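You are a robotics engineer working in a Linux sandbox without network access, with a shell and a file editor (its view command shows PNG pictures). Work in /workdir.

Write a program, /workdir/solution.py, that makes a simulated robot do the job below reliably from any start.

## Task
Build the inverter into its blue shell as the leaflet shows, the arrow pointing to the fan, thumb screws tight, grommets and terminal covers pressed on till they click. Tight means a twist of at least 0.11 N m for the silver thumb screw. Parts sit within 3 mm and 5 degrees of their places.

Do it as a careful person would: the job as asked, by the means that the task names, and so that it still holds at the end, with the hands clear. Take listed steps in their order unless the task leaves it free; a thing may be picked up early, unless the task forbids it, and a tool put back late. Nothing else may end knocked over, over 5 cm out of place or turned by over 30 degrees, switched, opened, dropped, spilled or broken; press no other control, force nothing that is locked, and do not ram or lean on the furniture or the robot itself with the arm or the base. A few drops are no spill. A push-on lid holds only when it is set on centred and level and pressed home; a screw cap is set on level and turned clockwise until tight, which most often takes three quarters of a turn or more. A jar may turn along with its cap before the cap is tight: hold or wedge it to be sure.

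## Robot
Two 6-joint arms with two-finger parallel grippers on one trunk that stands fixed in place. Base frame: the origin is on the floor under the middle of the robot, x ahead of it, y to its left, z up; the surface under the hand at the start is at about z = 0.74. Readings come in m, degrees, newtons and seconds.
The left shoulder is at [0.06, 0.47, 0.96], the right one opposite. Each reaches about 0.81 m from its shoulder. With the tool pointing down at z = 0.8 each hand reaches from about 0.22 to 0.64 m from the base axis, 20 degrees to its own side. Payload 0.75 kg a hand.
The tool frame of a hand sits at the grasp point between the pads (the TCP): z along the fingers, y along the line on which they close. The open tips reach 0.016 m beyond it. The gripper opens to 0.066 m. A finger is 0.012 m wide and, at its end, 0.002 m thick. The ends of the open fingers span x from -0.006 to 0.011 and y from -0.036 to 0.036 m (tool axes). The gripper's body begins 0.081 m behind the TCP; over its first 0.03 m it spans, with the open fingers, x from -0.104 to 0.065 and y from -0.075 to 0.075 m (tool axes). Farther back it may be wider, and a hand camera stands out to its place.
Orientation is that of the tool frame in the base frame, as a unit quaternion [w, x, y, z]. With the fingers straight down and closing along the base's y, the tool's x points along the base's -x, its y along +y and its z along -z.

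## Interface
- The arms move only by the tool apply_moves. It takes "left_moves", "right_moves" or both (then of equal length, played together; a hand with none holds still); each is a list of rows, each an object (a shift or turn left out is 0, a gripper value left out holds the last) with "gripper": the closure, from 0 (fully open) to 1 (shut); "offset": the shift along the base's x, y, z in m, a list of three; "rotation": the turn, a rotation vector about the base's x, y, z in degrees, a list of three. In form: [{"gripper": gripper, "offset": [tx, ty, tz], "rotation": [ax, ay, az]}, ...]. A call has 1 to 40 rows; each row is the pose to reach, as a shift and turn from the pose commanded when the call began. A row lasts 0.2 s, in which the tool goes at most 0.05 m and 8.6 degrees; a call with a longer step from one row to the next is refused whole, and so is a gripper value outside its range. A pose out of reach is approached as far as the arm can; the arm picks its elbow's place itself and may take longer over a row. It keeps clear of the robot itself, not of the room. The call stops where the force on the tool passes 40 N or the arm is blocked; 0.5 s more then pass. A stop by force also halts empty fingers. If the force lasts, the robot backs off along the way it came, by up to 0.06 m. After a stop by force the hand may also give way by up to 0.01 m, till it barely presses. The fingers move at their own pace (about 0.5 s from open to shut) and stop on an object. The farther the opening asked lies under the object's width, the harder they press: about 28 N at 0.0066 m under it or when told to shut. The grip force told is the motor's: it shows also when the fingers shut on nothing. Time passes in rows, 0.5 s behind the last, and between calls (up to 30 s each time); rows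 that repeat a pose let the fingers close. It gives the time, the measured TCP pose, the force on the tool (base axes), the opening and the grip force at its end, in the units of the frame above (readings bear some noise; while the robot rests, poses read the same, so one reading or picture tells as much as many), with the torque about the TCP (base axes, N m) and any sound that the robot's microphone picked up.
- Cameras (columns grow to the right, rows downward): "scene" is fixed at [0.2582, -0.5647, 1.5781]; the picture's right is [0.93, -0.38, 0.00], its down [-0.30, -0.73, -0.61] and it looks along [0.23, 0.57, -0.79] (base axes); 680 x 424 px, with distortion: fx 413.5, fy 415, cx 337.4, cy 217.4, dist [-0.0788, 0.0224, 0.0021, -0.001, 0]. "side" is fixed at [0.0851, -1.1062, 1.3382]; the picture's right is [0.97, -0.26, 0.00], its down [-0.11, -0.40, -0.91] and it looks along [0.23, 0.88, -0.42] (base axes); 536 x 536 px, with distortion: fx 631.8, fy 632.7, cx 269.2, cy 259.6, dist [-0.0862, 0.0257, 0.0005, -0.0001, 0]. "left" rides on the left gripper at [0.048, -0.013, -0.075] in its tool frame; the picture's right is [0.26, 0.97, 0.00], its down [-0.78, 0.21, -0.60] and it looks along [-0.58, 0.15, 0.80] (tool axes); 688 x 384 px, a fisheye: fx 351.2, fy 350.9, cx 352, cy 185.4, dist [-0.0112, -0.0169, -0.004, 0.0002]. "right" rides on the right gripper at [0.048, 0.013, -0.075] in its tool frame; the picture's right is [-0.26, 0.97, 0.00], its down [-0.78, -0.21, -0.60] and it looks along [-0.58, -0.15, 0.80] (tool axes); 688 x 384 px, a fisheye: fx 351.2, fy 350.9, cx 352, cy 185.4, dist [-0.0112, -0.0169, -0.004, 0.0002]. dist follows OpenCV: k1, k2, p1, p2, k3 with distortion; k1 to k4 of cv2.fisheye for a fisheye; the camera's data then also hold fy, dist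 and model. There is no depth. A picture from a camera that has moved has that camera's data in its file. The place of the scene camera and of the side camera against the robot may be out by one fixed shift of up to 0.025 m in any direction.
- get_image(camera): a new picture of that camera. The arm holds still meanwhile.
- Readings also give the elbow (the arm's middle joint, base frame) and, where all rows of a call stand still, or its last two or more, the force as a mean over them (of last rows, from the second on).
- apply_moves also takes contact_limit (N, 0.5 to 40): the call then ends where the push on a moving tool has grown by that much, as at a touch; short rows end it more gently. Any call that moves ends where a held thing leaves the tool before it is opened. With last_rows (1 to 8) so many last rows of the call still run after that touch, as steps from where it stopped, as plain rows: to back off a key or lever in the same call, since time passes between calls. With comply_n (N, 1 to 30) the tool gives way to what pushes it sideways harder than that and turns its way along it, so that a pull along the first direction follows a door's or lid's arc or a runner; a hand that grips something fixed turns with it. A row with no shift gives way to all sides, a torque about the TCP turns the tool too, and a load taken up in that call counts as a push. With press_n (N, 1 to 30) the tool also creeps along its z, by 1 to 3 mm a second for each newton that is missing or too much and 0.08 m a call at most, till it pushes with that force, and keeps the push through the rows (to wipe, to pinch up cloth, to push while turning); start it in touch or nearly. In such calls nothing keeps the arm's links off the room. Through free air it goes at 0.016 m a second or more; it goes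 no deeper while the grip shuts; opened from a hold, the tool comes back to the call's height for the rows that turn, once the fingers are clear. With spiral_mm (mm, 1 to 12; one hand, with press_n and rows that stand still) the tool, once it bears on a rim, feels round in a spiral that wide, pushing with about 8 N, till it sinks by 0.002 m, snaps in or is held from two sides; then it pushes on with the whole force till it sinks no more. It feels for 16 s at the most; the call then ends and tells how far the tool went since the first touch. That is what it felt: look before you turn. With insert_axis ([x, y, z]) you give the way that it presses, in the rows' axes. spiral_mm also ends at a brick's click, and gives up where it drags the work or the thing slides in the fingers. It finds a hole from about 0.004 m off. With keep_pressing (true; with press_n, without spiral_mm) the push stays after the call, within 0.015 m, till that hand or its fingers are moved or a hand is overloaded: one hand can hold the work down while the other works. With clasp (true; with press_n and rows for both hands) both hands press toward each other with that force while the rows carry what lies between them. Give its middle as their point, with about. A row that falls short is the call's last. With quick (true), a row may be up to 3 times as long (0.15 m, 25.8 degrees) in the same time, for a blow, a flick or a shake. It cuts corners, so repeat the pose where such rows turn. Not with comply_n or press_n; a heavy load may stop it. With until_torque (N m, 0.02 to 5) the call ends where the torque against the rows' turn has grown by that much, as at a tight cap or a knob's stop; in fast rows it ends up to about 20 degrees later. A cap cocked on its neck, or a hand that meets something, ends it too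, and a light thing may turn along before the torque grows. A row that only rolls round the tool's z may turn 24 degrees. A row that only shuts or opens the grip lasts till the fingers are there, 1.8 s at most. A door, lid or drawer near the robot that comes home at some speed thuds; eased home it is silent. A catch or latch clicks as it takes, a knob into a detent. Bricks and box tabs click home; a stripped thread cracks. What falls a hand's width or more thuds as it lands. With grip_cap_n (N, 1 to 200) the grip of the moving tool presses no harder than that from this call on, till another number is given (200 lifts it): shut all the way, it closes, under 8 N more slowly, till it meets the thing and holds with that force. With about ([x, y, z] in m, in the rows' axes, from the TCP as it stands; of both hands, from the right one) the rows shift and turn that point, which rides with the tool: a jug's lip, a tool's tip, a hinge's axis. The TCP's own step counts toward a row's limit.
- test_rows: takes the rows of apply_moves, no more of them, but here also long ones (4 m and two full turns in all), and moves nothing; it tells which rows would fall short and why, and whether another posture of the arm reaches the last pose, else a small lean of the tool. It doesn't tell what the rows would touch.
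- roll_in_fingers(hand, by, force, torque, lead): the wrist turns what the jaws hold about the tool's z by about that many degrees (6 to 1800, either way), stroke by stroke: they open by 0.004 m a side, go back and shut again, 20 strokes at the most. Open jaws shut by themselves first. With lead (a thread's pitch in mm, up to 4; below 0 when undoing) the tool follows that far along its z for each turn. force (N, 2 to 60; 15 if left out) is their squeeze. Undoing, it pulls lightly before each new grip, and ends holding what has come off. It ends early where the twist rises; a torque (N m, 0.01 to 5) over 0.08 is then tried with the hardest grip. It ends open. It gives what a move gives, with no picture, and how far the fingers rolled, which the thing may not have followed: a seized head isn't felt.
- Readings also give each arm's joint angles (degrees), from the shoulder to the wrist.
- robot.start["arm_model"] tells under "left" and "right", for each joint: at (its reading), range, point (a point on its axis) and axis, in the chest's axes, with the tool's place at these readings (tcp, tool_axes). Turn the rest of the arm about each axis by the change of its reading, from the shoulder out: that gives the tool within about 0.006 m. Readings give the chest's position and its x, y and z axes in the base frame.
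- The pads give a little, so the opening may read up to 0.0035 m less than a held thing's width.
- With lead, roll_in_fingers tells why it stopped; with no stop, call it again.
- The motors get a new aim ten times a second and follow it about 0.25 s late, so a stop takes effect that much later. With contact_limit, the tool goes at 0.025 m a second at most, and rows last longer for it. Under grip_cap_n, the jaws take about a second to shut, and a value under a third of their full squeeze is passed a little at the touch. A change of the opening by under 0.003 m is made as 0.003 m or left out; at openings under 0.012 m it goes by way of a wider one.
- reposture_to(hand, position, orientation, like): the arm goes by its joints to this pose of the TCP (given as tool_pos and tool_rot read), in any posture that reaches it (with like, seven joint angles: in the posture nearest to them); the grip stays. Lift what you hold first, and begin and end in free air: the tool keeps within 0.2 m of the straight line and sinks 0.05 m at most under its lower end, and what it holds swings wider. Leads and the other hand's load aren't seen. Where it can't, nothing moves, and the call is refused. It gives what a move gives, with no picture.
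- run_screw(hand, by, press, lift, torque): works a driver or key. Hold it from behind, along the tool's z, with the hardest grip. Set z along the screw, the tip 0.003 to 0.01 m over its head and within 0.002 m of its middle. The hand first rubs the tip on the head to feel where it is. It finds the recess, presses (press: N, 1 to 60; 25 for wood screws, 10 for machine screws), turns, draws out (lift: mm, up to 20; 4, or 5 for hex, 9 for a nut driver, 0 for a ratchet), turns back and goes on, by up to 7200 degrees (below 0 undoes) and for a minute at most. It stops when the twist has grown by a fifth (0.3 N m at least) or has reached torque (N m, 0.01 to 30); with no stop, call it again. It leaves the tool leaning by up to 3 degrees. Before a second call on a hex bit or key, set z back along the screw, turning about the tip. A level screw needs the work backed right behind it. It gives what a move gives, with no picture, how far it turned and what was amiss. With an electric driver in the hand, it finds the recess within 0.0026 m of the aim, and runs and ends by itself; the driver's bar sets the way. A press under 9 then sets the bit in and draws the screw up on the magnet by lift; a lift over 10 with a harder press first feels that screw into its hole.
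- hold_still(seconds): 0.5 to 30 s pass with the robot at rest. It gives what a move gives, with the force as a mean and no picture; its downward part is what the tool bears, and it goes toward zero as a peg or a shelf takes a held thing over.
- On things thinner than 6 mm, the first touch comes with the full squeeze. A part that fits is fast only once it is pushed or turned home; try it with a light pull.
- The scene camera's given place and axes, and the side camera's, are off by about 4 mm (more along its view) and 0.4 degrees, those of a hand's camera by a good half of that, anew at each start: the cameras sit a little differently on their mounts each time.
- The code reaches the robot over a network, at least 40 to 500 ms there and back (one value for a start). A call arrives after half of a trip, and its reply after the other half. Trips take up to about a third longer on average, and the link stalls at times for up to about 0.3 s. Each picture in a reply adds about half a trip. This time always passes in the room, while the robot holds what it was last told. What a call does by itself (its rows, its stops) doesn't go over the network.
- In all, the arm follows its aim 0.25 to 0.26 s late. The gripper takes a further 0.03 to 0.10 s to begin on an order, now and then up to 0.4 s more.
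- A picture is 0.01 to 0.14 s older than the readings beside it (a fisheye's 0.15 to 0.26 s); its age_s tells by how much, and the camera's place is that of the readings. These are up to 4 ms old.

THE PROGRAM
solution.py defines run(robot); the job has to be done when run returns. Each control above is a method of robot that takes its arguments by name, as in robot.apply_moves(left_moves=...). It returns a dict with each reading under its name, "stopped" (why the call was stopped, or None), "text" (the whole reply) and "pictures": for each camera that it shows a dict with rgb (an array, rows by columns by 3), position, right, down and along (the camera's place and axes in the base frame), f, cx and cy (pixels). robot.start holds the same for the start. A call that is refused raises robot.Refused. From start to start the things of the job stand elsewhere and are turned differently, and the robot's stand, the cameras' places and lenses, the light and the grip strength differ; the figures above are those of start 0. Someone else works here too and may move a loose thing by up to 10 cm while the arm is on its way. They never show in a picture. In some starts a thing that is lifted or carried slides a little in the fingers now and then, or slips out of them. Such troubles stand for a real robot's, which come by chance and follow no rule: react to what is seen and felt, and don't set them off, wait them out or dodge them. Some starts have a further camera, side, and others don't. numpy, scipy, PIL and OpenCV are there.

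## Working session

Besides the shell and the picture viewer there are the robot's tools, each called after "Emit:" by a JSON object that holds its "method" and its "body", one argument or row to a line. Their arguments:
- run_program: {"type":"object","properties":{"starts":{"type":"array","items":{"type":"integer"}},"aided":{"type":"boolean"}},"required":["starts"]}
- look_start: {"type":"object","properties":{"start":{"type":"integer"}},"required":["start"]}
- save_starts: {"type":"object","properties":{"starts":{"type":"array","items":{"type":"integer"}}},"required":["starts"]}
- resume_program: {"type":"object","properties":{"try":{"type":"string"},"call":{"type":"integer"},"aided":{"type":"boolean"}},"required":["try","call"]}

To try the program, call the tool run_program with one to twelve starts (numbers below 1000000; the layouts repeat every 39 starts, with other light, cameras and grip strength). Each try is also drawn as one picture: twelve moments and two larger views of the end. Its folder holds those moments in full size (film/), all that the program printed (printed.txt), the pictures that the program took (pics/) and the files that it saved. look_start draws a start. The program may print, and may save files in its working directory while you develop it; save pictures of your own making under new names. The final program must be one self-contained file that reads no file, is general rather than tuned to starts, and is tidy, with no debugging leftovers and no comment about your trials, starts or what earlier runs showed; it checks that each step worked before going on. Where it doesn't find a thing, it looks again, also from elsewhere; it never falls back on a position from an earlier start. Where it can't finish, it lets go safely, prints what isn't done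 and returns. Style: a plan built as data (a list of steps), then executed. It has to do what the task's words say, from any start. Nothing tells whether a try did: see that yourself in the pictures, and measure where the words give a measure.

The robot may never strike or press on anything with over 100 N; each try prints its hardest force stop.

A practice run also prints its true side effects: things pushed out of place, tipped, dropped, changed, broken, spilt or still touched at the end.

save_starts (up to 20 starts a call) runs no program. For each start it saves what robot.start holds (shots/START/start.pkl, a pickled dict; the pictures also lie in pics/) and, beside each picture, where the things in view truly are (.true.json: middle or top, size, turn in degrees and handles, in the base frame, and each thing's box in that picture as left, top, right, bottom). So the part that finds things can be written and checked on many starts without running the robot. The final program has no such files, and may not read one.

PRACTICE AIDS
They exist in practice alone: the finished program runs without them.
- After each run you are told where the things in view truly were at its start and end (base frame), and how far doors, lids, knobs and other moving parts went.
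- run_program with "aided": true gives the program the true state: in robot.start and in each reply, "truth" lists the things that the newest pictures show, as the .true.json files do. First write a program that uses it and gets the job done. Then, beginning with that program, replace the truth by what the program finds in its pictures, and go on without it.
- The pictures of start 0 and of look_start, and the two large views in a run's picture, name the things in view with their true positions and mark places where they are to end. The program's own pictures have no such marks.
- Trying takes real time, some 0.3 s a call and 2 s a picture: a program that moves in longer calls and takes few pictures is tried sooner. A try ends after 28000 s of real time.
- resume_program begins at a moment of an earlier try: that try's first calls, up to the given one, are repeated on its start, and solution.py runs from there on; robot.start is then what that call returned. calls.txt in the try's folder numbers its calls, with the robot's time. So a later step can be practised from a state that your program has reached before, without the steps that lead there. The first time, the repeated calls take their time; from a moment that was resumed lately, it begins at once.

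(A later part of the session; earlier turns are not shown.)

```bash
cd /workdir && cat src/d_fit.py src/e_parts.py src/f_arm.py src/g_world.py
```

```text
# ---------------------------------------------------------------- fitting a shape to a picture

Edges = namedtuple("Edges", "index points normals targets weights bold")
Fit = namedtuple("Fit", "T cover seen spread")


def find_edges(view, shape, seen_as, reach, hidden_by=()):
    """Search `reach` pixels to both sides of each visible edge sample for that edge in the picture.

    `seen_as` is the shape's pose in the camera's frame; `hidden_by` lists other (shape, pose) pairs there.
    """
    eye = inv(seen_as)[:3, 3]
    index = shape.outline(eye)
    P = apply(seen_as, shape.samples[index, :3])
    uv = view.pixels(P)
    along = view.pixels(P + 0.1 * MM * shape.samples[index, 3:6] @ seen_as[:3, :3].T) - uv
    normals = unit(along[:, ::-1] * (1, -1))
    keep = (P[:, 2] > 0.01) & ((uv > 3) & (uv < view.size - 4)).all(axis=1)
    if keep.any():
        keep[keep] = view.sample(view.clear, uv[keep])[0] > 0
    for other, T in hidden_by:
        keep &= other.cast(inv(T)[:3, 3], unit(P) @ T[:3, :3])[0] > np.linalg.norm(P, axis=1) - MM
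    index, uv, normals = index[keep], uv[keep], normals[keep]
    if not len(index):
        return Edges(index, np.zeros((0, 3)), normals, uv, np.zeros(0), np.zeros(0, bool))

    (far_a, a, face_a), (far_b, b, face_b) = (
        shape.cast(eye, view.rays(uv + side * normals) @ seen_as[:3, :3]) for side in (-1.5, 1.5))
    paint_a, paint_b = shape.paints[a], shape.paints[b]
    bold = paint_a != paint_b
    creased = (a >= 0) & ((face_a * face_b).sum(axis=1) < 0.85) & (reach <= 2)
    keep = bold | creased
    index, uv, normals, paint_a, paint_b, bold = (x[keep] for x in (index, uv, normals, paint_a, paint_b, bold))
    if not len(index):
        return Edges(index, np.zeros((0, 3)), normals, uv, np.zeros(0), bold)

    steps = np.arange(-reach - 2, reach + 3)
    line = uv[:, None] + steps[:, None] * normals[:, None]
    colour = view.sample(view.colour, line)
    clear = view.sample(view.clear, line) > 0
    change = np.linalg.norm(colour[:, 2:] - colour[:, :-2], axis=2)
    before, here, after = change[:, :-2], change[:, 1:-1], change[:, 2:]
    score = np.tanh(here / 0.12) * ((here >= before) & (here > after) & clear[:, :-4] & clear[:, 4:])
    for paint in set(paint_a[bold]) | set(paint_b[bold]):
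        if paint:
            like = likeness(paint, colour)
            for own, other, inner, outer in ((paint_a, paint_b, like[:, :-4], like[:, 4:]),
                                             (paint_b, paint_a, like[:, 4:], like[:, :-4])):
                rows = bold & (own == paint)
                score[rows] *= inner[rows]
                rows &= other == ""
                score[rows] *= 1 - 0.85 * outer[rows]
    best = (score * np.exp(-0.5 * (steps[2:-2] / (reach + 0.5)) ** 2)).argmax(axis=1)
    pick = np.arange(len(index)), best
    fine = 0.5 * (after[pick] - before[pick]) / np.maximum(2 * here[pick] - before[pick] - after[pick], 1e-6)
    targets = uv + (steps[2:-2][best] + np.clip(fine, -0.5, 0.5))[:, None] * normals
    weights = np.where(score[pick] > 0.12, score[pick], 0) * np.where(bold, 1.0, 0.3)
    return Edges(index, shape.samples[index, :3], normals, targets, weights, bold)


def edge_misfit(view, seen_as, edges):
    """How far each edge lies off in pixels, and how that changes with a twist of the shape."""
    P = apply(seen_as, edges.points)
    uv = view.pixels(P)
    pull = np.stack([((view.pixels(P + 1e-5 * axis) - uv) * edges.normals).sum(axis=1)
                     for axis in seen_as[:3, :3].T], axis=1) / 1e-5
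    return ((edges.targets - uv) * edges.normals).sum(axis=1), np.c_[pull, np.cross(edges.points, pull)]


def fit_shape(view, shape, guess, spread, reaches=(14, 10, 6, 4, 2, 2), hidden_by=(), start=None):
    """Fit a shape's pose (base frame) to a picture, given a guess and its covariance in the shape's frame."""
    to_camera = inv(view.T)
    hidden_by = [(other, to_camera @ T) for other, T in hidden_by]
    expected = to_camera @ guess
    seen_as = expected if start is None else to_camera @ start
    prior = information = np.linalg.inv(spread)
    cover = seen = 0
    for reach in reaches:
        edges = find_edges(view, shape, seen_as, reach, hidden_by)
        seen = int(edges.bold.sum())
        if (edges.weights > 0).sum() < 6:
            return Fit(view.T @ seen_as, 0.0, seen, spread)
        for scale in (max(0.5, reach / 2), max(0.5, reach / 4), max(0.5, reach / 6)):
            miss, J = edge_misfit(view, seen_as, edges)
            w = edges.weights / (1 + (miss / scale) ** 2) ** 2 / (1 + scale ** 2)
            information = prior + J.T @ (w[:, None] * J)
            step = np.linalg.solve(information, J.T @ (w * miss) - prior @ twist(inv(expected) @ seen_as))
            seen_as = seen_as @ untwist(step)
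        cover = float(((np.abs(miss) < max(1.0, reach / 3)) & (edges.weights > 0) & edges.bold).sum()) / max(seen, 1)
    return Fit(view.T @ seen_as, cover, seen, np.linalg.inv(information))


# ---------------------------------------------------------------- the hand (tool frame, mm)

def both(make):
    return [make(1), make(-1)]


def finger(side, gap, drawn=True):
    corners = [(9, 0, 16), (-0.9, 0, 16), (9, 1.8, 16), (-0.9, 1.8, 16),
               (20, 4.9, -40), (-19.7, 4.9, -40), (21.6, 21, -40), (-5, 21, -40)]
    return Solid([(x, side * (gap / 2 + y), z) for x, y, z in corners], "black", crease=179, drawn=drawn)


def knuckle(side, gap):
    y = side * (gap / 2 + np.array([6.0, 25.0]))
    root = [(x, side * (gap / 2 + b), z) for x, b, z in
            [(20, 4.9, -38), (-19.5, 4.7, -38), (21.6, 20.6, -38), (-5, 21, -38),
             (23, 6, -55), (-26, 6, -55), (23, 27, -55), (-8, 27, -55),
             (24, 7, -81), (-26, 8, -81), (24, 33, -81), (-8, 33, -81)]]
    return [Solid(root, "black", drawn=False),
            lathe((23, 0, -54), [(y[0], 8.5), (y[1], 9.8)], "black", axis=1, sides=12, drawn=False)]


@cache
def fingers(gap):
    """The two fingers at an opening in mm."""
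    return Shape([finger(1, gap), finger(-1, gap)] + knuckle(1, gap) + knuckle(-1, gap), 1.0)


HAND_BODY = Shape([box((-35, 35), (-80, 80), (-115, -76), "black"), box((25, 70), (-30, 30), (-105, -65), "black"),
                   box((-110, -30), (-30, 30), (-145, -88), "black"), box((-48, 48), (-45, 45), (-245, -115), "black")], 5.0)
DECK = Shape([box((-100, 200), (-700, 700), (780, 842), "black")], 10.0)


# ---------------------------------------------------------------- the parts (own frames, mm)

CORNERS = list(itertools.product((1, -1), repeat=2))


def lower_shell():
    """Origin under the middle; the arrow lies on the flange at -y and points to -x."""
    solids = [box((-118, 118), (-46, 46), (0, 2), "blue"), box((-48.1, 8.3), (-68.1, -51.8), (8.5, 8.6), "yellow")]
    for a in (1, -1):
        solids += [box((-118, 118), (a * 43, a * 46), (0, 29.6), "blue"), box((-95, 95), (a * 46, a * 72), (0, 8.5), "blue"),
                   box((-85, 85), (a * 36.2, a * 43), (0, 4.9), "blue"), box((a * 85, a * 87.7), (-43, 43), (0, 10.1), "blue")]
    for a, b in CORNERS:
        solids += [lathe((a * 101, b * 37.5, 0), [(2, 4.27), (59, 4.27)], "brass", sides=12),
                   lathe((a * 101, b * 37.5, 0), [(59, 2.0), (59.1, 2.0)], "black", sides=12),
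                   lathe((a * 70, b * 61, 0), [(8.5, 4.0), (8.6, 4.0)], "black", sides=12),
                   box((a * 115.5, a * 118), (b * 39.9, b * 43), (0, 29.6), "blue"),
                   box((a * 107.7, a * 110.3), (b * 39.9, b * 43), (0, 29.6), "blue")]
    return Shape(solids, 2.0)


def upper_shell():
    solids = [box((-118, 118), (-46, 46), (28.9, 30.9), "blue")]
    solids += [box((-118, 118), (a * 43, a * 46), (0, 28.9), "blue") for a in (1, -1)]
    solids += [box((-73, 73), (y - 0.8, y + 0.8), (30.9, 42), "blue") for y in (-20, -12, -4, 4, 12, 20)]
    solids += [lathe((a * 101, b * 37.5, 0), [(30.9, 2.6), (31, 2.6)], "any", sides=12) for a, b in CORNERS]
    return Shape(solids, 2.0)


def fan_end():
    """Origin in the middle of the plate's lower edge; +y is inward, the red terminal at +x."""
    solids = [box((-42.5, 42.5), (-1, 1), (0, 55), "black"), box((-19.4, 19.4), (1, 14.4), (5, 42.3), "black"),
              lathe((0, 0, 22), [(-2.2, 18), (-1, 18)], "any", axis=1, sides=12, drawn=False)]
    for x, paint in ((27.1, "red"), (-27.1, "black")):
        solids += [lathe((x, 0, 42), [(-1, 7.1), (-22.5, 6.8), (-24, 5.3)], paint, axis=1, sides=16, crease=60),
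                   lathe((x, 0, 42), [(1, 4.3), (8.8, 4.3)], "brass", axis=1, sides=8, crease=60)]
    return Shape(solids, 1.5)


def outlet_end():
    """Origin in the middle of the plate's lower edge; +y is inward."""
    return Shape([box((-42.5, 42.5), (-1, 1), (0, 55), "black"), box((-33.1, 20.1), (-5.5, -1), (2.7, 49.1), "black"),
                  box((-30.8, -9.4), (1, 18.6), (5.3, 45.9), "black"), box((-3.7, 17.6), (1, 18.6), (5.3, 45.9), "black"),
                  box((22.6, 30), (-4.4, -1), (28.5, 45.4), "red"), box((22.1, 30.5), (1, 5.9), (28.5, 45.4), "black")], 1.5)


def circuit_board():
    """Origin on the bench under the middle; the heat sink is at -x, +y."""
    solids = [box((-84, 84), (-41.1, 41.1), (1.5, 3.1), "green"), box((-54.9, 10.9), (18.85, 40.8), (27.3, 47.5), "white"),
              box((-54.9, 10.9), (18.85, 22), (3.1, 27.3), "white", drawn=False),
              box((-44.4, -0.7), (-10.3, 4), (47.1, 47.4), "yellow"), box((-44.1, -1), (-10.3, 4), (3.1, 47.1), "black", drawn=False),
              box((-44.4, -44.1), (-10.3, 4), (7, 47.4), "yellow"), box((-1, -0.7), (-10.3, 4), (7, 47.4), "yellow"),
              box((-35.4, -9.7), (-17.3, 12), (10, 39.4), "any", drawn=False), box((16, 74), (-41, -36), (3.1, 22), "any", drawn=False),
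              lathe((74.5, -15.7, 21.9), [(-7.4, 14.2), (-3.4, 18.2), (3.4, 18.2), (7.4, 14.2)], "copper", axis=0, sides=14, crease=90),
              box((55.7, 78.9), (5, 13.8), (3.1, 23.4), "red")]
    for x, y, radius, top in ((4, -31.1, 7, 38.3), (-66.3, -17.5, 5.7, 29.5), (-66.3, -0.2, 5.7, 29.5)):
        solids += [lathe((x, y, 0), [(3.1, radius + 0.6), (top - 0.1, radius + 0.6)], "black", sides=12, drawn=False),
                   lathe((x, y, 0), [(top - 0.1, radius), (top, radius)], "white", sides=12)]
    return Shape(solids, 2.0)


def liner():
    return Shape([box((-83.5, 83.5), (-34, 34), (0, 1), "pale")]
                 + [box((-83.5, 83.5), (a * 33.2, a * 34), (1, 4), "pale") for a in (1, -1)], 2.0)


def pad():
    return Shape([box((-30, 30), (-10, 10), (-1.5, 1.5), "pink")], 1.5)


def grommet():
    """Origin in the middle of the head, the peg along -z. So it is with the screw and the covers."""
    return Shape([lathe((0, 0, 0), [(-4.3, 7.5), (4.3, 7.5)], "black"), lathe((0, 0, 0), [(-12.7, 3.6), (-4.3, 3.6)], "black", sides=12),
                  lathe((0, 0, 0), [(4.3, 3.05), (4.5, 3.05)], "brass", sides=16)], 1.0)


def screw():
    return Shape([lathe((0, 0, 0), [(-4.5, 7.4), (4.5, 7.4)], "silver"), lathe((0, 0, 0), [(-7.5, 3.5), (-4.5, 3.5)], "silver", sides=12),
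                  lathe((0, 0, 0), [(-17.5, 1.5), (-7.5, 1.5)], "silver", sides=12)], 0.7)


def cover(paint):
    return Shape([lathe((0, 0, 0), [(-9.5, 9.4), (9.5, 9.4)], paint)], 1.0)


# ---------------------------------------------------------------- what else is on the bench

def strip():
    """The wooden strip along x, with four small holes and four large ones."""
    return Shape([box((-136, 136), (-13, 13), (0, 14), "wood")]
                 + [lathe((x, 0, 0), [(14, r), (14.1, r)], "any", sides=12) for x, r in STRIP_HOLES], 3.0)


STRIP_HOLES = [(x, 4.5 if x > 0 else 2.5) for x in range(-119, 120, 34)]


def rack():
    """The rack in which the two ends stand, along x, at y = 37.5 and -37.5."""
    return Shape([box((-48, 48), (-67, 67), (0, 3), "wood")]
                 + [box((a * 40.5, a * 46), (b * 32.5, b * 42.5), (3, 16), "wood") for a, b in CORNERS], 3.0)


def stand():
    """The stand of the liner (at y = -35) and the pad (at y = 50)."""
    return Shape([box((-50, 50), (-70, 70), (0, 3), "wood"), box((-44, 44), (-55, -15), (3, 15), "wood", drawn=False)]
                 + [box((a * 12, a * 20), (44, 56), (3, 16), "wood") for a in (1, -1)], 3.0)


def leaflet():
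    """The room that the leaflet takes up. Origin in the middle of its foot; it leans back towards +x."""
    return Shape([Solid([(x, y, z) for x, z in ((-10, 0), (140, 270), (200, 0)) for y in (-232, 232)], "any")], 8.0)


# ---------------------------------------------------------------- how things may rest

Rest = namedtuple("Rest", "T turns rise lean", defaults=(0.3, 0.15))  # turns: yaws worth trying; rise, lean: doubt in mm, degrees
Kind = namedtuple("Kind", "name shape rests")


def standing(turns, height=0.0, *more):
    return Rest(shift(z=height * MM), turns, *more)


def tipped(degrees, turns, height, *more):
    return Rest(shift(z=height * MM) @ turn(X, degrees), turns, *more)


LOWER = Kind("lower shell", lower_shell(), [standing(45)])
UPPER = Kind("upper shell", upper_shell(), [standing(45)])
BOARD = Kind("circuit board", circuit_board(), [standing(36)])
LINER = Kind("liner", liner(), [standing(36, 14, 5, 0.5)])
PAD = Kind("thermal pad", pad(), [standing(24, 10, 6, 8), tipped(45, 24, 11, 4, 12), tipped(90, 24, 13, 3, 12)])
FAN = Kind("fan end", fan_end(), [standing(24, 3, 1, 2)])
OUTLET = Kind("outlet end", outlet_end(), [standing(24, 3, 1, 2)])
GROMMET = Kind("grommet", grommet(), [standing(1, 12.7, 2), tipped(80, 16, 7.5, 1, 15), tipped(180, 1, 4.5)])
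SCREW = Kind("thumb screw", screw(), [tipped(90, 24, 7.4, 0.3, 1), tipped(180, 1, 4.5)])
RED_COVER, BLACK_COVER = (Kind(p + " cover", cover(p), [standing(1, 9.5), tipped(90, 12, 9.4)]) for p in ("red", "black"))
STRIP = Kind("strip", strip(), [standing(72)])
RACK = Kind("rack", rack(), [standing(36)])
STAND = Kind("stand", stand(), [standing(36)])


# ---------------------------------------------------------------- the arms

UPPER_ARM, FOREARM, WRIST = np.hypot(0.3, 0.06), 0.3, 0.2
CROOK = np.degrees(np.arctan2(0.06, 0.3))
JOINT_RANGE = np.array([[-60, -90, 14, -150, 8, -163], [120, 66, 165, 150, 118, 163]])
POINTING_DOWN = turn(Y, 180)


class Chain:
    """The geometry of one arm. Joints are in degrees: waist, shoulder, elbow, forearm roll, pitch, roll."""

    def __init__(self, side):
        self.sense = 1 if side == "right" else -1
        self.shoulder = np.array([0.06, -0.47 * self.sense, 0.96])

    def links(self, q):
        """The frames just after each joint, and last the tool's."""
        frames = [pose(self.shoulder) @ turn(Z, self.sense * q[0])]
        for length, axis, angle in ((0, Y, q[1] + CROOK), (UPPER_ARM, Y, q[2] - CROOK), (FOREARM, Z, self.sense * q[3]),
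                                    (0, Y, q[4]), (0, Z, self.sense * q[5]), (WRIST, Z, 0)):
            frames.append(frames[-1] @ shift(z=length) @ turn(axis, angle))
        return frames

    def forward(self, q):
        return self.links(q)[-1]

    def jacobian(self, q):
        """The tool's shift (m) and turn (radians) in base axes for each degree of each joint."""
        *frames, tool = self.links(q)
        axes = np.array([T[:3, 1] if k in (1, 2, 4) else self.sense * T[:3, 2] for k, T in enumerate(frames)])
        arms = tool[:3, 3] - np.array([T[:3, 3] for T in frames])
        return np.radians(np.c_[np.cross(axes, arms), axes].T)

    def inverse(self, T):
        """The joints for a pose, or for each of many; NaN where it is out of reach."""
        x, y, z = np.moveaxis(T[..., :3, 3] - WRIST * T[..., :3, 2] - self.shoulder, -1, 0)
        span = np.sqrt(x * x + y * y + z * z)
        span = np.where((span > 0.1) & (span < UPPER_ARM + FOREARM), span, np.nan)
        waist = np.arctan2(y, x)
        lean = np.arctan2(np.hypot(x, y), z) - np.arccos((UPPER_ARM ** 2 + span ** 2 - FOREARM ** 2) / (2 * UPPER_ARM * span))
        bend = np.pi - np.arccos((UPPER_ARM ** 2 + FOREARM ** 2 - span ** 2) / (2 * UPPER_ARM * FOREARM))
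        rx, ry, rz = np.moveaxis(T[..., :3, :3], (-2, -1), (0, 1))
        rx, ry = np.cos(waist) * rx + np.sin(waist) * ry, np.cos(waist) * ry - np.sin(waist) * rx
        rx, rz = np.cos(lean + bend) * rx - np.sin(lean + bend) * rz, np.cos(lean + bend) * rz + np.sin(lean + bend) * rx
        q = np.degrees(np.stack([self.sense * waist, lean, bend, self.sense * np.arctan2(ry[2], rx[2]),
                                 np.arccos(np.clip(rz[2], -1, 1)), self.sense * np.arctan2(rz[1], -rz[0])], -1))
        q += (0, -CROOK, CROOK, 0, 0, 0)
        return np.where(((q >= JOINT_RANGE[0]) & (q <= JOINT_RANGE[1])).all(axis=-1, keepdims=True), q, np.nan)


def lag(chain, q):
    """By how many degrees weight leaves each joint off its aim, and by how many friction holds it back."""
    _, shoulder, elbow, wrist, _, _, tool = (np.hypot(*(T[:2, 3] - chain.shoulder[:2])) for T in chain.links(q))
    upper, fore, hand = elbow - shoulder, wrist - elbow, tool - wrist
    return (np.array([0, 0.27 + 3.15 * upper + 2.25 * fore + 0.6 * hand, 1.3 * fore - 0.1, 0, 0, 0]),
            np.array([0.19, 0.6 + 1.7 * upper + 0.95 * fore + 0.6 * hand, 0.38 + 0.35 * fore, 0.29, 0.32, 0.27]))


# ---------------------------------------------------------------- what is known of where things are

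class Belief:
    """The joint covariance of the errors of all frames (an extended Kalman filter)."""

    def __init__(self):
        self.frames, self.P = [], np.zeros((0, 0))

    def learn(self, slope, before, change, after):
        """Take in that a twist with this slope and the covariance `before` was found to be `change`, within `after`."""
        gain = self.P @ slope.T @ np.linalg.inv(before)
        self.P = self.P - gain @ (before - after) @ gain.T
        self.P = (self.P + self.P.T) / 2
        for frame, step in zip(self.frames, (gain @ change).reshape(-1, 6)):
            frame.correct(step)


class Frame:
    """An uncertain pose `T` in a parent frame, or in the base frame. Its error is a twist in its own axes."""

    def __init__(self, belief, parent, T, spread):
        self.belief, self.parent, self.T = belief, parent, T
        self.slot = slice(len(belief.P), len(belief.P) + 6)
        belief.frames.append(self)
        belief.P = block_diag(belief.P, spread)

    @property
    def pose(self):
        return self.parent.pose @ self.T if self.parent else self.T

    def slope(self, against=None):
        """How the errors of all frames show in this one's pose, or in its pose against another frame."""
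        H = adjoint(inv(self.T)) @ self.parent.slope() if self.parent else np.zeros((6, len(self.belief.P)))
        H[:, self.slot] += np.eye(6)
        return H - adjoint(inv(self.pose) @ against.pose) @ against.slope() if against else H

    def spread(self, against=None):
        H = self.slope(against)
        return H @ self.belief.P @ H.T

    def correct(self, step):
        self.T = self.T @ untwist(step)

    def loosen(self, spread, kept=1.0):
        """Let the frame have moved by `spread`, keeping only a share of its earlier error."""
        P = self.belief.P
        P[self.slot] *= kept
        P[:, self.slot] *= kept
        P[self.slot, self.slot] += spread

    def put(self, parent, T, spread):
        self.parent, self.T = parent, T
        self.loosen(spread, 0.0)

    def attach(self, parent):
        """From now on ride with another frame."""
        A = np.eye(len(self.belief.P))
        A[self.slot] = self.slope(parent)
        self.belief.P = A @ self.belief.P @ A.T
        self.T = inv(parent.pose) @ self.pose if parent else self.pose
        self.parent = parent


class Joints(Frame):
    """The tool's pose by the joints' readings `q`, each of which is off by an unknown `offset`."""

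    def __init__(self, belief, chain, q):
        super().__init__(belief, None, None, np.diag(np.array([1.0, 0.5, 0.7, 2.5, 1.2, 2.5]) ** 2))
        self.chain, self.q, self.offset = chain, q, np.zeros(6)

    @property
    def pose(self):
        return self.chain.forward(self.q + self.offset)

    def slope(self, against=None):
        H = np.zeros((6, len(self.belief.P)))
        H[:, self.slot] = adjoint(pose(R=self.pose[:3, :3].T)) @ self.chain.jacobian(self.q + self.offset)
        return H

    def correct(self, step):
        self.offset = self.offset + step


class Thing(Frame):
    def __init__(self, belief, name, shape):
        super().__init__(belief, None, shift(z=-1), doubt(0, 0))
        self.name, self.shape = name, shape

    def level_doubt(self, mm, degrees):
        """A covariance in the thing's own axes from spreads along and about the base's axes."""
        return carried(pose(R=self.pose[:3, :3].T), doubt(mm, degrees))

    def rest_at(self, T, mm=10.0, degrees=8.0):
        """Take the thing to stand about here, level and at a known height."""
        self.parent, self.T = None, T
        self.put(None, T, self.level_doubt([mm, mm, 0.3], [0.15, 0.15, degrees]))


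def measure(view, frame, shape, hidden_by=(), least=0.4, floor=doubt(0.15, 0.12)):
    """Fit a shape where its frame is believed to be, and learn from the fit if that is a good one.

    Returns the fit, and whether it was believed.
    """
    view.T = view.frame.pose
    guess, slope = frame.pose, frame.slope(view.frame)
    spread = slope @ frame.belief.P @ slope.T + floor
    points = shape.corners[::max(1, len(shape.corners) // 24)]
    sway = np.sqrt([np.trace(carried(shift(*-p), spread)[:3, :3]) for p in points])
    pixels = np.median(sway * view.f[0] / np.linalg.norm(apply(guess, points) - view.T[:3, 3], axis=1))
    reaches = [r for r in (40, 28, 20, 14, 10) if r < 2.5 * pixels] + [6, 4, 2, 2]
    fit = fit_shape(view, shape, guess, spread, reaches, hidden_by)
    change = twist(inv(guess) @ fit.T)
    believed = fit.cover >= least and fit.seen >= 12 and change @ np.linalg.solve(spread, change) < 30
    if believed:
        frame.belief.learn(slope, spread, change, fit.spread)
        view.T = view.frame.pose
    return fit, believed
```

```bash
cd /workdir && cat src/h_arm.py src/i_cell.py src/j_grasp.py src/k_skill.py
```

```text
# ---------------------------------------------------------------- driving an arm

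STIFFNESS = np.array([2.4, 4.6, 4.0, 0.7, 2.3, 0.15])  # N m for each degree
JUMP = np.array([0.18, 0.2, 0.3, 0.25, 0.45, 0.35])  # degrees by which each joint slips as it breaks free
FINGER_TRAVEL = 66.0
CHANCE = np.random.default_rng(0)


class Trouble(Exception):
    """Something went otherwise than planned."""


class Arm:
    """One arm. `q` is where its joints are read, `aim` where they were told to go, `tool` where the fingers truly are."""

    def __init__(self, robot, side, belief):
        self.robot, self.side, self.chain = robot, side, Chain(side)
        self.joints = Joints(belief, self.chain, np.delete(robot.start[side + "_joint angles"], 2))
        self.tool = Frame(belief, self.joints, np.eye(4), doubt(0.8, 0.3))
        self.read(robot.start)
        mount = inv(self.chain.forward(self.q)) @ View(robot.start["pictures"][side]).T
        self.camera = Frame(belief, self.tool, mount, doubt([2.5, 2.5, 4.0], 0.25))
        self.aim, self.aim_known = self.q.copy(), False
        self.bias, self.drag = np.zeros(6), np.zeros(6)
        self.load, self.greys = None, []

    @property
    def q(self):
        return self.joints.q

    def read(self, reply):
        self.reply = reply
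        self.gap = reply[self.side + "_finger_gap"] / MM
        self.force = np.array(reply[self.side + "_contact_force"])
        w, x, y, z = reply[self.side + "_tool_rot"]
        self.note(pose(reply[self.side + "_tool_pos"], Rotation.from_quat([x, y, z, w]).as_matrix()),
                  np.delete(reply[self.side + "_joint angles"], 2))

    def note(self, T, q):
        """Take in the tool's pose as read. What the offsets leave unexplained fades as the posture changes."""
        for _ in range(2):
            J = self.chain.jacobian(q) / np.array([1e-4] * 3 + [1e-3] * 3)[:, None]
            now = self.chain.forward(q)
            miss = np.r_[(T - now)[:3, 3] / 1e-4, now[:3, :3] @ twist(inv(now) @ T)[3:] / 1e-3]
            q = q + np.linalg.solve(J.T @ J + np.eye(6) / 0.1 ** 2, J.T @ miss)
        moved = norm((q - self.q) * (1, 1, 1, 0.5, 0.5, 0.3))
        kept = np.exp(-moved / 40)
        self.tool.T = untwist(kept * twist(self.tool.T))
        self.tool.loosen((1 - kept ** 2) * doubt(0.9, 0.35) + min(1.0, moved) * doubt(0.12, 0.05), kept)
        self.joints.q = q

    def joints_for_all(self, poses):
        """The readings at which the fingers truly have each of these poses; NaN where they cannot."""
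        return self.chain.inverse(poses @ inv(self.tool.T)) - self.joints.offset

    def joints_for(self, T):
        q = self.joints_for_all(T)
        return None if np.isnan(q[0]) else q

    def pose_at(self, q):
        return self.chain.forward(q + self.joints.offset) @ self.tool.T

    # ---- moving

    def lead(self, q, strain):
        """The aim that holds joints at q against weight, with a share of each one's friction (-1 to 1) taken up."""
        sag, friction = lag(self.chain, q)
        return q - sag - self.bias + (friction + self.drag) * strain

    def aims_for(self, path):
        """The aims that take the joints along a path, and leave them at its end with no strain."""
        aims, q, strain = [], self.q, np.zeros(6)
        for goal in path:
            strain, q = np.clip(strain + (goal - q) / 0.1, -1, 1), goal
            aims.append(self.lead(goal, strain))
        return aims + [aims[-1], self.lead(q, 0)]

    def rows_for(self, aims):
        first, rows = self.chain.forward(self.aim), []
        for T in map(self.chain.forward, aims):
            rows.append({"offset": (T - first)[:3, 3].tolist(), "rotation": np.degrees(twist(T @ inv(first))[3:]).tolist()})
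        return rows

    def play(self, aims, gap=None, **options):
        """Send joint aims as rows, splitting those that are too long. Returns why the call was stopped, if it was."""
        steps = []
        for a, b in zip([self.aim] + list(aims), aims):
            metres, degrees = gap_between(self.chain.forward(a), self.chain.forward(b))
            rows = max(metres / 0.046, degrees / 8.0) if (a - b)[:5].any() else abs(a - b)[5] / 22.0
            steps += list(np.linspace(a, b, 2 + int(rows))[1:])
        while steps:
            now, steps = steps[:40], steps[40:]
            rows = self.rows_for(now)
            if gap is not None:
                rows = [dict(row, gripper=float(np.clip(1 - gap / FINGER_TRAVEL, 0, 1))) for row in rows]
            self.read(self.robot.apply_moves(**{self.side + "_moves": rows}, **options))
            self.aim = np.array(now[-1])
            if self.reply["stopped"]:
                self.lose_aim()
                return self.reply["stopped"]
        return None

    def lose_aim(self):
        self.aim, self.aim_known = self.lead(self.q, 0), False

    def steer(self, path, gap=None, free=True):
        """Take the joints along a path. In free air, what they fall short by is allowed for from then on."""
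        start = self.q
        stopped = self.play(self.aims_for(path), gap)
        if free and not stopped:
            late = path[-1] - ([start] + list(path))[len(path) // 2]
            sure = (np.abs(late) > 0.3) & (late * (path[-1] - start) > 0)
            miss = self.q - path[-1]
            self.bias += np.where(sure, np.where(np.abs(miss) > 0.4, 0.8, 0.35) * miss, 0)
        return stopped

    def line(self, goal, pace=0.025):
        """Joints along the straight line to a pose, slowing towards its end. None where the line leaves the reach."""
        start = self.tool.pose
        metres, degrees = gap_between(start, goal)
        whole = left = max(metres, degrees * 4 * MM, 0.1 * MM)
        path = [self.q]
        while left > 0 and path[-1] is not None:
            left = max(0.0, left - np.clip(0.45 * left, 0.8 * MM, pace))
            path.append(self.joints_for(blend(start, goal, 1 - left / whole)))
        return None if path[-1] is None else path[1:]

    def glide(self, goal, gap=None, pace=0.025, free=True):
        path = self.line(goal, pace)
        if path is None:
            raise Trouble("a move is out of the %s arm's reach" % self.side)
        return self.steer(path, gap, free)

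    def leverage(self, spot):
        """The twist of a frame on the tool for each degree of each joint, and the joint that best moves it along its z."""
        J = adjoint(inv(self.tool.T @ spot)) @ self.joints.slope()[:, self.joints.slot]
        return J, max((0, 1, 2, 4), key=lambda j: abs(unit(J[:3, j])[2]))

    def nudge(self, step):
        """Move joints by a little, and learn from how far they got."""
        goal, way = self.q + step, np.sign(step)
        count = int(np.clip(np.abs(step).max() / 0.25, 1, 5))
        self.play([self.lead(q, way) for q in np.linspace(self.q, goal, count + 1)[1:]] + [self.lead(goal, way), self.lead(goal, 0)])
        miss = np.clip(self.q - goal, -1, 1) * np.abs(way)
        self.bias += 0.35 * miss
        self.drag = np.clip(self.drag - 0.25 * miss * way, -0.15, 0.8)

    def settle(self, goal, spot, slack, short=0.0, tries=10):
        """Bring a frame on the tool to `short` above its goal, on the arc by which `advance` goes there.

        `slack` is the miss that will do, in mm and degrees. Joints slip by jumps, so this takes some tries.
        Returns the miss that is left, in units of the slack.
        """
        scale = np.r_[np.array(slack[:3]) * MM, np.radians(slack[3:])]
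        for k in range(tries + 1):
            J, joint = self.leverage(spot)
            slide = np.eye(6) - np.outer(J[:, joint] / J[2, joint] * (1, 1, 0, 1, 1, 1), np.eye(6)[2]) * (short > 0)
            miss = (slide @ twist(inv(self.tool.pose @ spot) @ goal) + (0, 0, short, 0, 0, 0)) / scale
            if np.abs(miss).max() < 1 + 0.1 * k or k == tries:
                return np.abs(miss).max()
            J = slide @ J / scale[:, None]
            moving = CHANCE.random((3000, 6)) < 0.5
            A = J * moving[:, None]
            steps = np.linalg.solve(A.transpose(0, 2, 1) @ A + 0.3 * np.eye(6), (miss @ A)[..., None])[..., 0]
            steps += moving * CHANCE.normal(size=steps.shape) * JUMP * CHANCE.random((len(steps), 1))
            steps[np.abs(steps) < 0.7 * JUMP] = 0
            cost = ((miss - steps @ J.T) ** 2).sum(axis=1) + (steps != 0) @ (0.2 * JUMP * np.linalg.norm(J, axis=0)) ** 2
            self.nudge(steps[np.argmin(cost + 0.3 * (steps ** 2).sum(axis=1) + 1e3 * ~steps.any(axis=1))])

    def advance(self, spot, distance):
        """Move a frame on the tool down its z by one joint alone, which keeps it truest."""
        J, joint = self.leverage(spot)
        self.play(self.aims_for(np.linspace(self.q, self.q - np.eye(6)[joint] * distance / J[2, joint], 4)[1:]))

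    def swing_to(self, q):
        """Go to joints through free air by an absolute order, after which the aim is known."""
        aim = self.lead(q, np.clip((q - self.q) / 0.5, -1, 1))
        T = self.chain.forward(aim)
        x, y, z, w = Rotation.from_matrix(T[:3, :3]).as_quat()
        self.read(self.robot.reposture_to(hand=self.side, position=T[:3, 3].tolist(), orientation=[w, x, y, z],
                                          like=np.insert(aim, 2, 0).tolist()))
        self.aim, self.aim_known = aim, True

    def grip(self, gap, **options):
        """Open or shut the fingers to a gap in mm."""
        self.play([self.aim] * 2, gap, **options)

    def yielding(self, force, point):
        """By how many degrees the aims must lead the joints for a force (base axes) at a point of the tool (tool axes)."""
        J = np.degrees(self.chain.jacobian(self.q + self.joints.offset))
        return J.T @ np.r_[force, np.cross(self.tool.pose[:3, :3] @ point, force)] / STIFFNESS

    # ---- seeing

    def take(self, picture):
        """A picture of this hand's camera, placed as well as is known, with the fingers masked."""
        view = View(picture, self.greys)
        view.frame, view.T = self.camera, self.camera.pose
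        width, height = view.size
        rays = view.rays(np.stack(np.meshgrid(np.arange(1, width, 3), np.arange(1, height, 3)), -1))
        own = self.camera.T
        hidden = (fingers(round(self.gap * 2) / 2).cast(own[:3, 3], rays @ own[:3, :3].T)[1] >= 0) | (rays[:, 2] < 0.5)
        hidden = cv2.resize(hidden.reshape((height + 1) // 3, -1).astype(np.uint8), (width, height), interpolation=cv2.INTER_NEAREST)
        view.clear = 1 - cv2.dilate(hidden, np.ones((5, 5), np.uint8))
        return view

    def look(self):
        return self.take(self.robot.get_image(camera=self.side)["pictures"][self.side])

    def sight_fingers(self, picture):
        """Find how the camera sits on the hand from the open fingers in its picture."""
        view = View(picture)
        view.frame = self.camera
        return measure(view, self.tool, fingers(round(self.gap * 2) / 2), floor=doubt(0.1, 0.1), least=0.3)


# ---------------------------------------------------------------- the robot at its bench

PINCH = np.array([4, 0, 16]) * MM  # the middle of the fingertips' ends, in the tool frame
EASY = np.array([30, 10, 80, 0, 80, 0])


def pointing(arm, p, tilt=0.0, roll=0.0):
    """A tool pose at p, pointing down and leaning away from the arm's shoulder."""
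    return pose(p) @ turn(Z, heading(np.array(p) - arm.chain.shoulder)) @ turn(Y, -tilt) @ POINTING_DOWN @ turn(Z, roll)


class Cell:
    """The arms, the things, and the ways of the hands between them."""

    def __init__(self, robot):
        self.robot, self.belief, self.things = robot, Belief(), []
        self.arms = [Arm(robot, side, self.belief) for side in ("left", "right")]

    def add(self, name, shape):
        self.things.append(Thing(self.belief, name, shape))
        return self.things[-1]

    def observe(self, arm):
        """Take a picture and measure all things near the hand in it. Returns it with the fits that were believed."""
        view = arm.look()
        eye = view.T[:3, 3]
        near = [t for t in self.things if norm(apply(t.pose, t.shape.middle) - eye) < 0.3 + t.shape.radius]
        view.fits, view.missed = {}, {}
        for thing in sorted(near, key=lambda t: (t is not arm.load, -t.shape.radius)):
            middle = apply(thing.pose, thing.shape.middle)
            if angle_between(middle - eye, view.T[:3, 2]) < 60 + np.degrees(thing.shape.radius / norm(middle - eye)):
                fit, believed = measure(view, thing, thing.shape, self.screening(thing, eye))
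                (view.fits if believed else view.missed)[thing] = fit
        return view

    def screening(self, thing, eye):
        """The things that may stand between the eye and this one."""
        ray = apply(thing.pose, thing.shape.middle) - eye
        screens = []
        for other in self.things:
            to = apply(other.pose, other.shape.middle) - eye
            if other is not thing and norm(to - ray * np.clip(to @ ray / (ray @ ray), 0, 1)) < other.shape.radius + thing.shape.radius:
                screens.append((other.shape, other.pose))
        return screens

    def scenery(self, without=()):
        """The shapes and poses of all that a hand may run into."""
        return [(t.shape, t.pose) for t in self.things if t not in without] + [(DECK, np.eye(4))]

    def route(self, arm, goal, gap):
        """Joints by which the hand and its load get to a goal through free air."""
        scenery = self.scenery([arm.load])
        load = [(arm.load.shape, arm.load.T)] if arm.load else []
        pieces = hand(max(gap, arm.gap)) + load

        def room_at(q):
            return room(pieces, arm.pose_at(q), scenery, 0.02)

        def raised(q, height):
            T = arm.pose_at(q)
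            inward = unit((arm.chain.shoulder - T[:3, 3]) * (1, 1, 0))
            tries = (arm.joints_for(pose(height * (Z + k * inward)) @ T) for k in (0, 0.4, 0.8, -0.6))
            return next((r for r in tries if r is not None and room_at(r) > min(0.012, room_at(q))), q)

        start, best = arm.q, (-1.0, None)
        ends = room_at(start), room_at(goal)
        tops = [arm.pose_at(q)[2, 3] for q in (start, goal)]
        for level, via in [(z, []) for z in (0, 0.83, 0.86, 0.89, 0.93, 0.98)] + [(z, [EASY]) for z in (0.9, 1.0)]:
            stops = [raised(q, level - z) if level > z + 0.01 else q for q, z in zip((start, goal), tops)]
            path = spaced(arm, [start, stops[0]] + [np.r_[(start + goal)[0] / 2, q[1:3] - 15, q[3:5], (start + goal)[5] / 2] for q in via]
                          + [stops[1], goal])
            worst = 1.0
            for k, q in enumerate(path[:-1]):
                need = min(0.015, ends[0] + 0.002 * k, ends[1] + 0.002 * (len(path) - 2 - k)) - MM
                worst = min(worst, room_at(q) - need)
                if worst < best[0]:
                    break
            if worst >= 0:
                return path
            best = max(best, (worst, path), key=lambda pair: pair[0])
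        if best[0] < -0.008:
            raise Trouble("the %s hand has no free way" % arm.side)
        return best[1]

    def travel(self, arm, goal, gap=None):
        """Take a hand to joints, round all that is known to be in the way."""
        for other in self.arms:
            if other is not arm and other.load is None:
                self.park(other)
        if not arm.aim_known:
            arm.swing_to(arm.q)
        stopped = arm.steer(self.route(arm, goal, gap or arm.gap), gap)
        if stopped:
            raise Trouble("the %s hand was stopped on its way: %s" % (arm.side, stopped))

    def park(self, arm):
        home = arm.joints_for(pointing(arm, (0.33, -0.43 * arm.chain.sense, 0.98)))
        if np.abs(arm.q - home)[:5].max() > 5:
            if not arm.aim_known:
                arm.swing_to(arm.q)
            arm.steer(self.route(arm, np.r_[home[:5], arm.q[5] / 2], arm.gap))


def hand(gap):
    return [(fingers(round(gap)), np.eye(4)), (HAND_BODY, np.eye(4))]


def room(pieces, T, scenery, far=0.01):
    """How far the pieces (shapes and their poses in a frame at T) keep from the scenery and the bench top, up to `far`."""
    for shape, own in pieces:
        at = T @ own
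        far = min(far, apply(at, shape.corners)[:, 2].min() - TABLE)
        for other, there in scenery:
            if far < -0.01:
                return far
            far = min(far, separation(shape, at, other, there, max(far, 0.0)))
    return far


def spaced(arm, stops):
    """Joints in steps of one row along straight runs between the stops, easing off at both ends."""
    stops = np.array(stops)
    fine = np.vstack([np.linspace(a, b, 8, endpoint=False) for a, b in zip(stops, stops[1:])] + [stops[-1]])
    poses = [arm.chain.forward(q) for q in fine]
    rows = np.cumsum([0] + [max(np.divide(gap_between(a, b), (0.035, 7.0))) + 1e-6 for a, b in zip(poses, poses[1:])])
    marks = np.r_[np.linspace(0, rows[-1], int(rows[-1]) + 2)[1:]]
    last = marks[-1] - (marks[-2] if len(marks) > 1 else 0)
    marks = np.r_[marks[0] / 3, marks[:-1], marks[-1] - last * np.array([0.45, 0.15, 0])]
    return list(np.array([np.interp(marks, rows, column) for column in fine.T]).T)


# ---------------------------------------------------------------- choosing grasps

Grasp = namedtuple("Grasp", "T width opening cost")  # T: the tool's pose in the part's frame
Stance = namedtuple("Stance", "cost pose q")  # pose: the part's
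Way = namedtuple("Way", "cost arm grasp pick place")


def pinches(point, closing, width, depth, tilts=(0,), spare=12, cost=0.0, down=-Z):
    """Grasps of a spot that is `width` mm across, the fingertips `depth` mm past it, at tilts about the closing line."""
    return [Grasp(pose(np.array(point) * MM, np.c_[np.cross(y, down), y, down]) @ turn(Y, tilt) @ pose(depth * MM * Z - PINCH),
                  width, min(width + spare, FINGER_TRAVEL), cost)
            for y in (closing, -closing) for tilt in tilts]


def spins(T, count):
    """The poses that look the same for a part with that many like sides about its z."""
    return [T @ turn(Z, 360 * k / count) for k in range(count)]


def effort(q, T):
    """How much harder than at ease it is to work at these joints."""
    over = np.maximum(0, [(45 - q[2]) / 22, (q[2] - 145) / 15, (35 - q[4]) / 18, (q[4] - 105) / 12,
                          (abs(q[3]) - 70) / 60, (abs(q[5]) - 130) / 30])
    return over @ over + (angle_between(T[:3, 2], -Z) / 50) ** 2


def stances(arm, grasp, poses):
    """The poses of a part at which an arm reaches a grasp on it, the easiest first."""
    found = []
    for at in poses:
        T = at @ grasp.T
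        q = arm.joints_for(T, EASY) if T[2, 2] < -0.35 else None
        if q is not None:
            found.append(Stance(effort(q, T), at, q))
    return sorted(found, key=lambda s: s.cost)


def crowding(arm, grasp, stance, scenery, back):
    """The cost of what stands near the open hand at a stance and on its way back from there; infinite if it touches."""
    T = stance.pose @ grasp.T
    pieces = hand(grasp.opening)
    least = room(pieces[:1], T, scenery, 0.006)
    if least < 0.001 or arm.joints_for(pose(0.04 * back) @ T, stance.q) is None:
        return np.inf
    least = min([least] + [room(pieces[:1], pose(d * back) @ T, scenery, 0.006) for d in (0.008, 0.02, 0.04)])
    body = room(pieces[1:], T, scenery, 0.012)
    return np.inf if least < 0.001 or body < 0 else ((0.006 - least) / 0.004) ** 2 + ((0.012 - body) / 0.012) ** 2


def best_stance(found, extra, limit=np.inf):
    """The best of some stances once a further cost is counted that is dear to reckon."""
    best = Stance(limit, None, None)
    for stance in found:
        if stance.cost >= best.cost - 0.15:
            break
        cost = stance.cost + extra(stance)
        if cost < best.cost:
            best = stance._replace(cost=cost)
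    return best if best.pose is not None else None


def best_way(cell, thing, grasps, starts, goals, arms=None, back=Z, scenery=None, limit=np.inf):
    """The easiest way to take a thing from one of the poses `starts` to one of `goals` in one grasp, or None."""
    scenery = cell.scenery([thing]) if scenery is None else scenery
    options = []
    for arm, grasp in itertools.product(arms or cell.arms, grasps):
        picks = stances(arm, grasp, starts)
        places = stances(arm, grasp, goals) if picks else []
        if places:
            options.append((grasp.cost + picks[0].cost + places[0].cost, arm, grasp, picks, places))
    best = Way(limit, None, None, None, None)
    for least, arm, grasp, picks, places in sorted(options, key=lambda o: o[0]):
        if least >= best.cost - 0.1:
            break
        pick = best_stance(picks, lambda s: crowding(arm, grasp, s, scenery, -(s.pose @ grasp.T)[:3, 2]),
                           best.cost - grasp.cost - places[0].cost)
        place = pick and best_stance(places, lambda s: crowding(arm, grasp, s, scenery, back), best.cost - grasp.cost - pick.cost)
        if place:
            best = Way(grasp.cost + pick.cost + place.cost, arm, grasp, pick, place)
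    return best if best.arm else None


# ---------------------------------------------------------------- picking up and putting down

def calibrate(cell):
    for arm in cell.arms:
        if not arm.sight_fingers(cell.robot.start["pictures"][arm.side])[1]:
            arm.sight_fingers(cell.robot.get_image(camera=arm.side)["pictures"][arm.side])


def pick(cell, thing, way, lift=0.03, squeeze=0.0):
    """Take hold of a thing and lift it."""
    arm, grasp = way.arm, way.grasp
    spin = inv(thing.pose) @ way.pick.pose

    def goal(short):
        return thing.pose @ spin @ grasp.T @ shift(z=-short)

    cell.travel(arm, arm.joints_for(goal(0.04), way.pick.q), grasp.opening)
    cell.observe(arm)
    arm.glide(goal(0.015))
    cell.observe(arm)
    tips = pose(PINCH) @ turn(X, 180)
    arm.glide(goal(0), pace=0.006, free=False)
    arm.settle(goal(0) @ tips, tips, (1.0, 1.0, 0.7, 1.5, 1.5, 1.5), tries=4)
    arm.grip(squeeze)
    now = twist(inv(grasp.T @ pose(PINCH)) @ inv(thing.pose @ spin) @ arm.tool.pose @ pose(PINCH)) * (1, 0, 1, 0, 1, 0)
    held = pose(PINCH) @ inv(untwist(now)) @ inv(grasp.T @ pose(PINCH)) @ inv(spin)
    thing.put(arm.tool, held, carried(inv(held) @ pose(PINCH), doubt([1.2, 0.4, 1.2], [1.5, 3, 1.5])))
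    arm.load = thing
    arm.glide(shift(z=lift) @ arm.tool.pose, pace=0.012, free=False)
    cell.observe(arm)
    return spin


def let_go(cell, arm, gap, back, parent=None, spread=doubt(1.5, 2.0)):
    thing = arm.load
    arm.grip(gap)
    thing.attach(parent)
    thing.loosen(spread)
    arm.load, arm.bias, arm.drag = None, np.zeros(6), np.zeros(6)
    arm.glide(pose(back) @ arm.tool.pose, pace=0.012, free=False)
```

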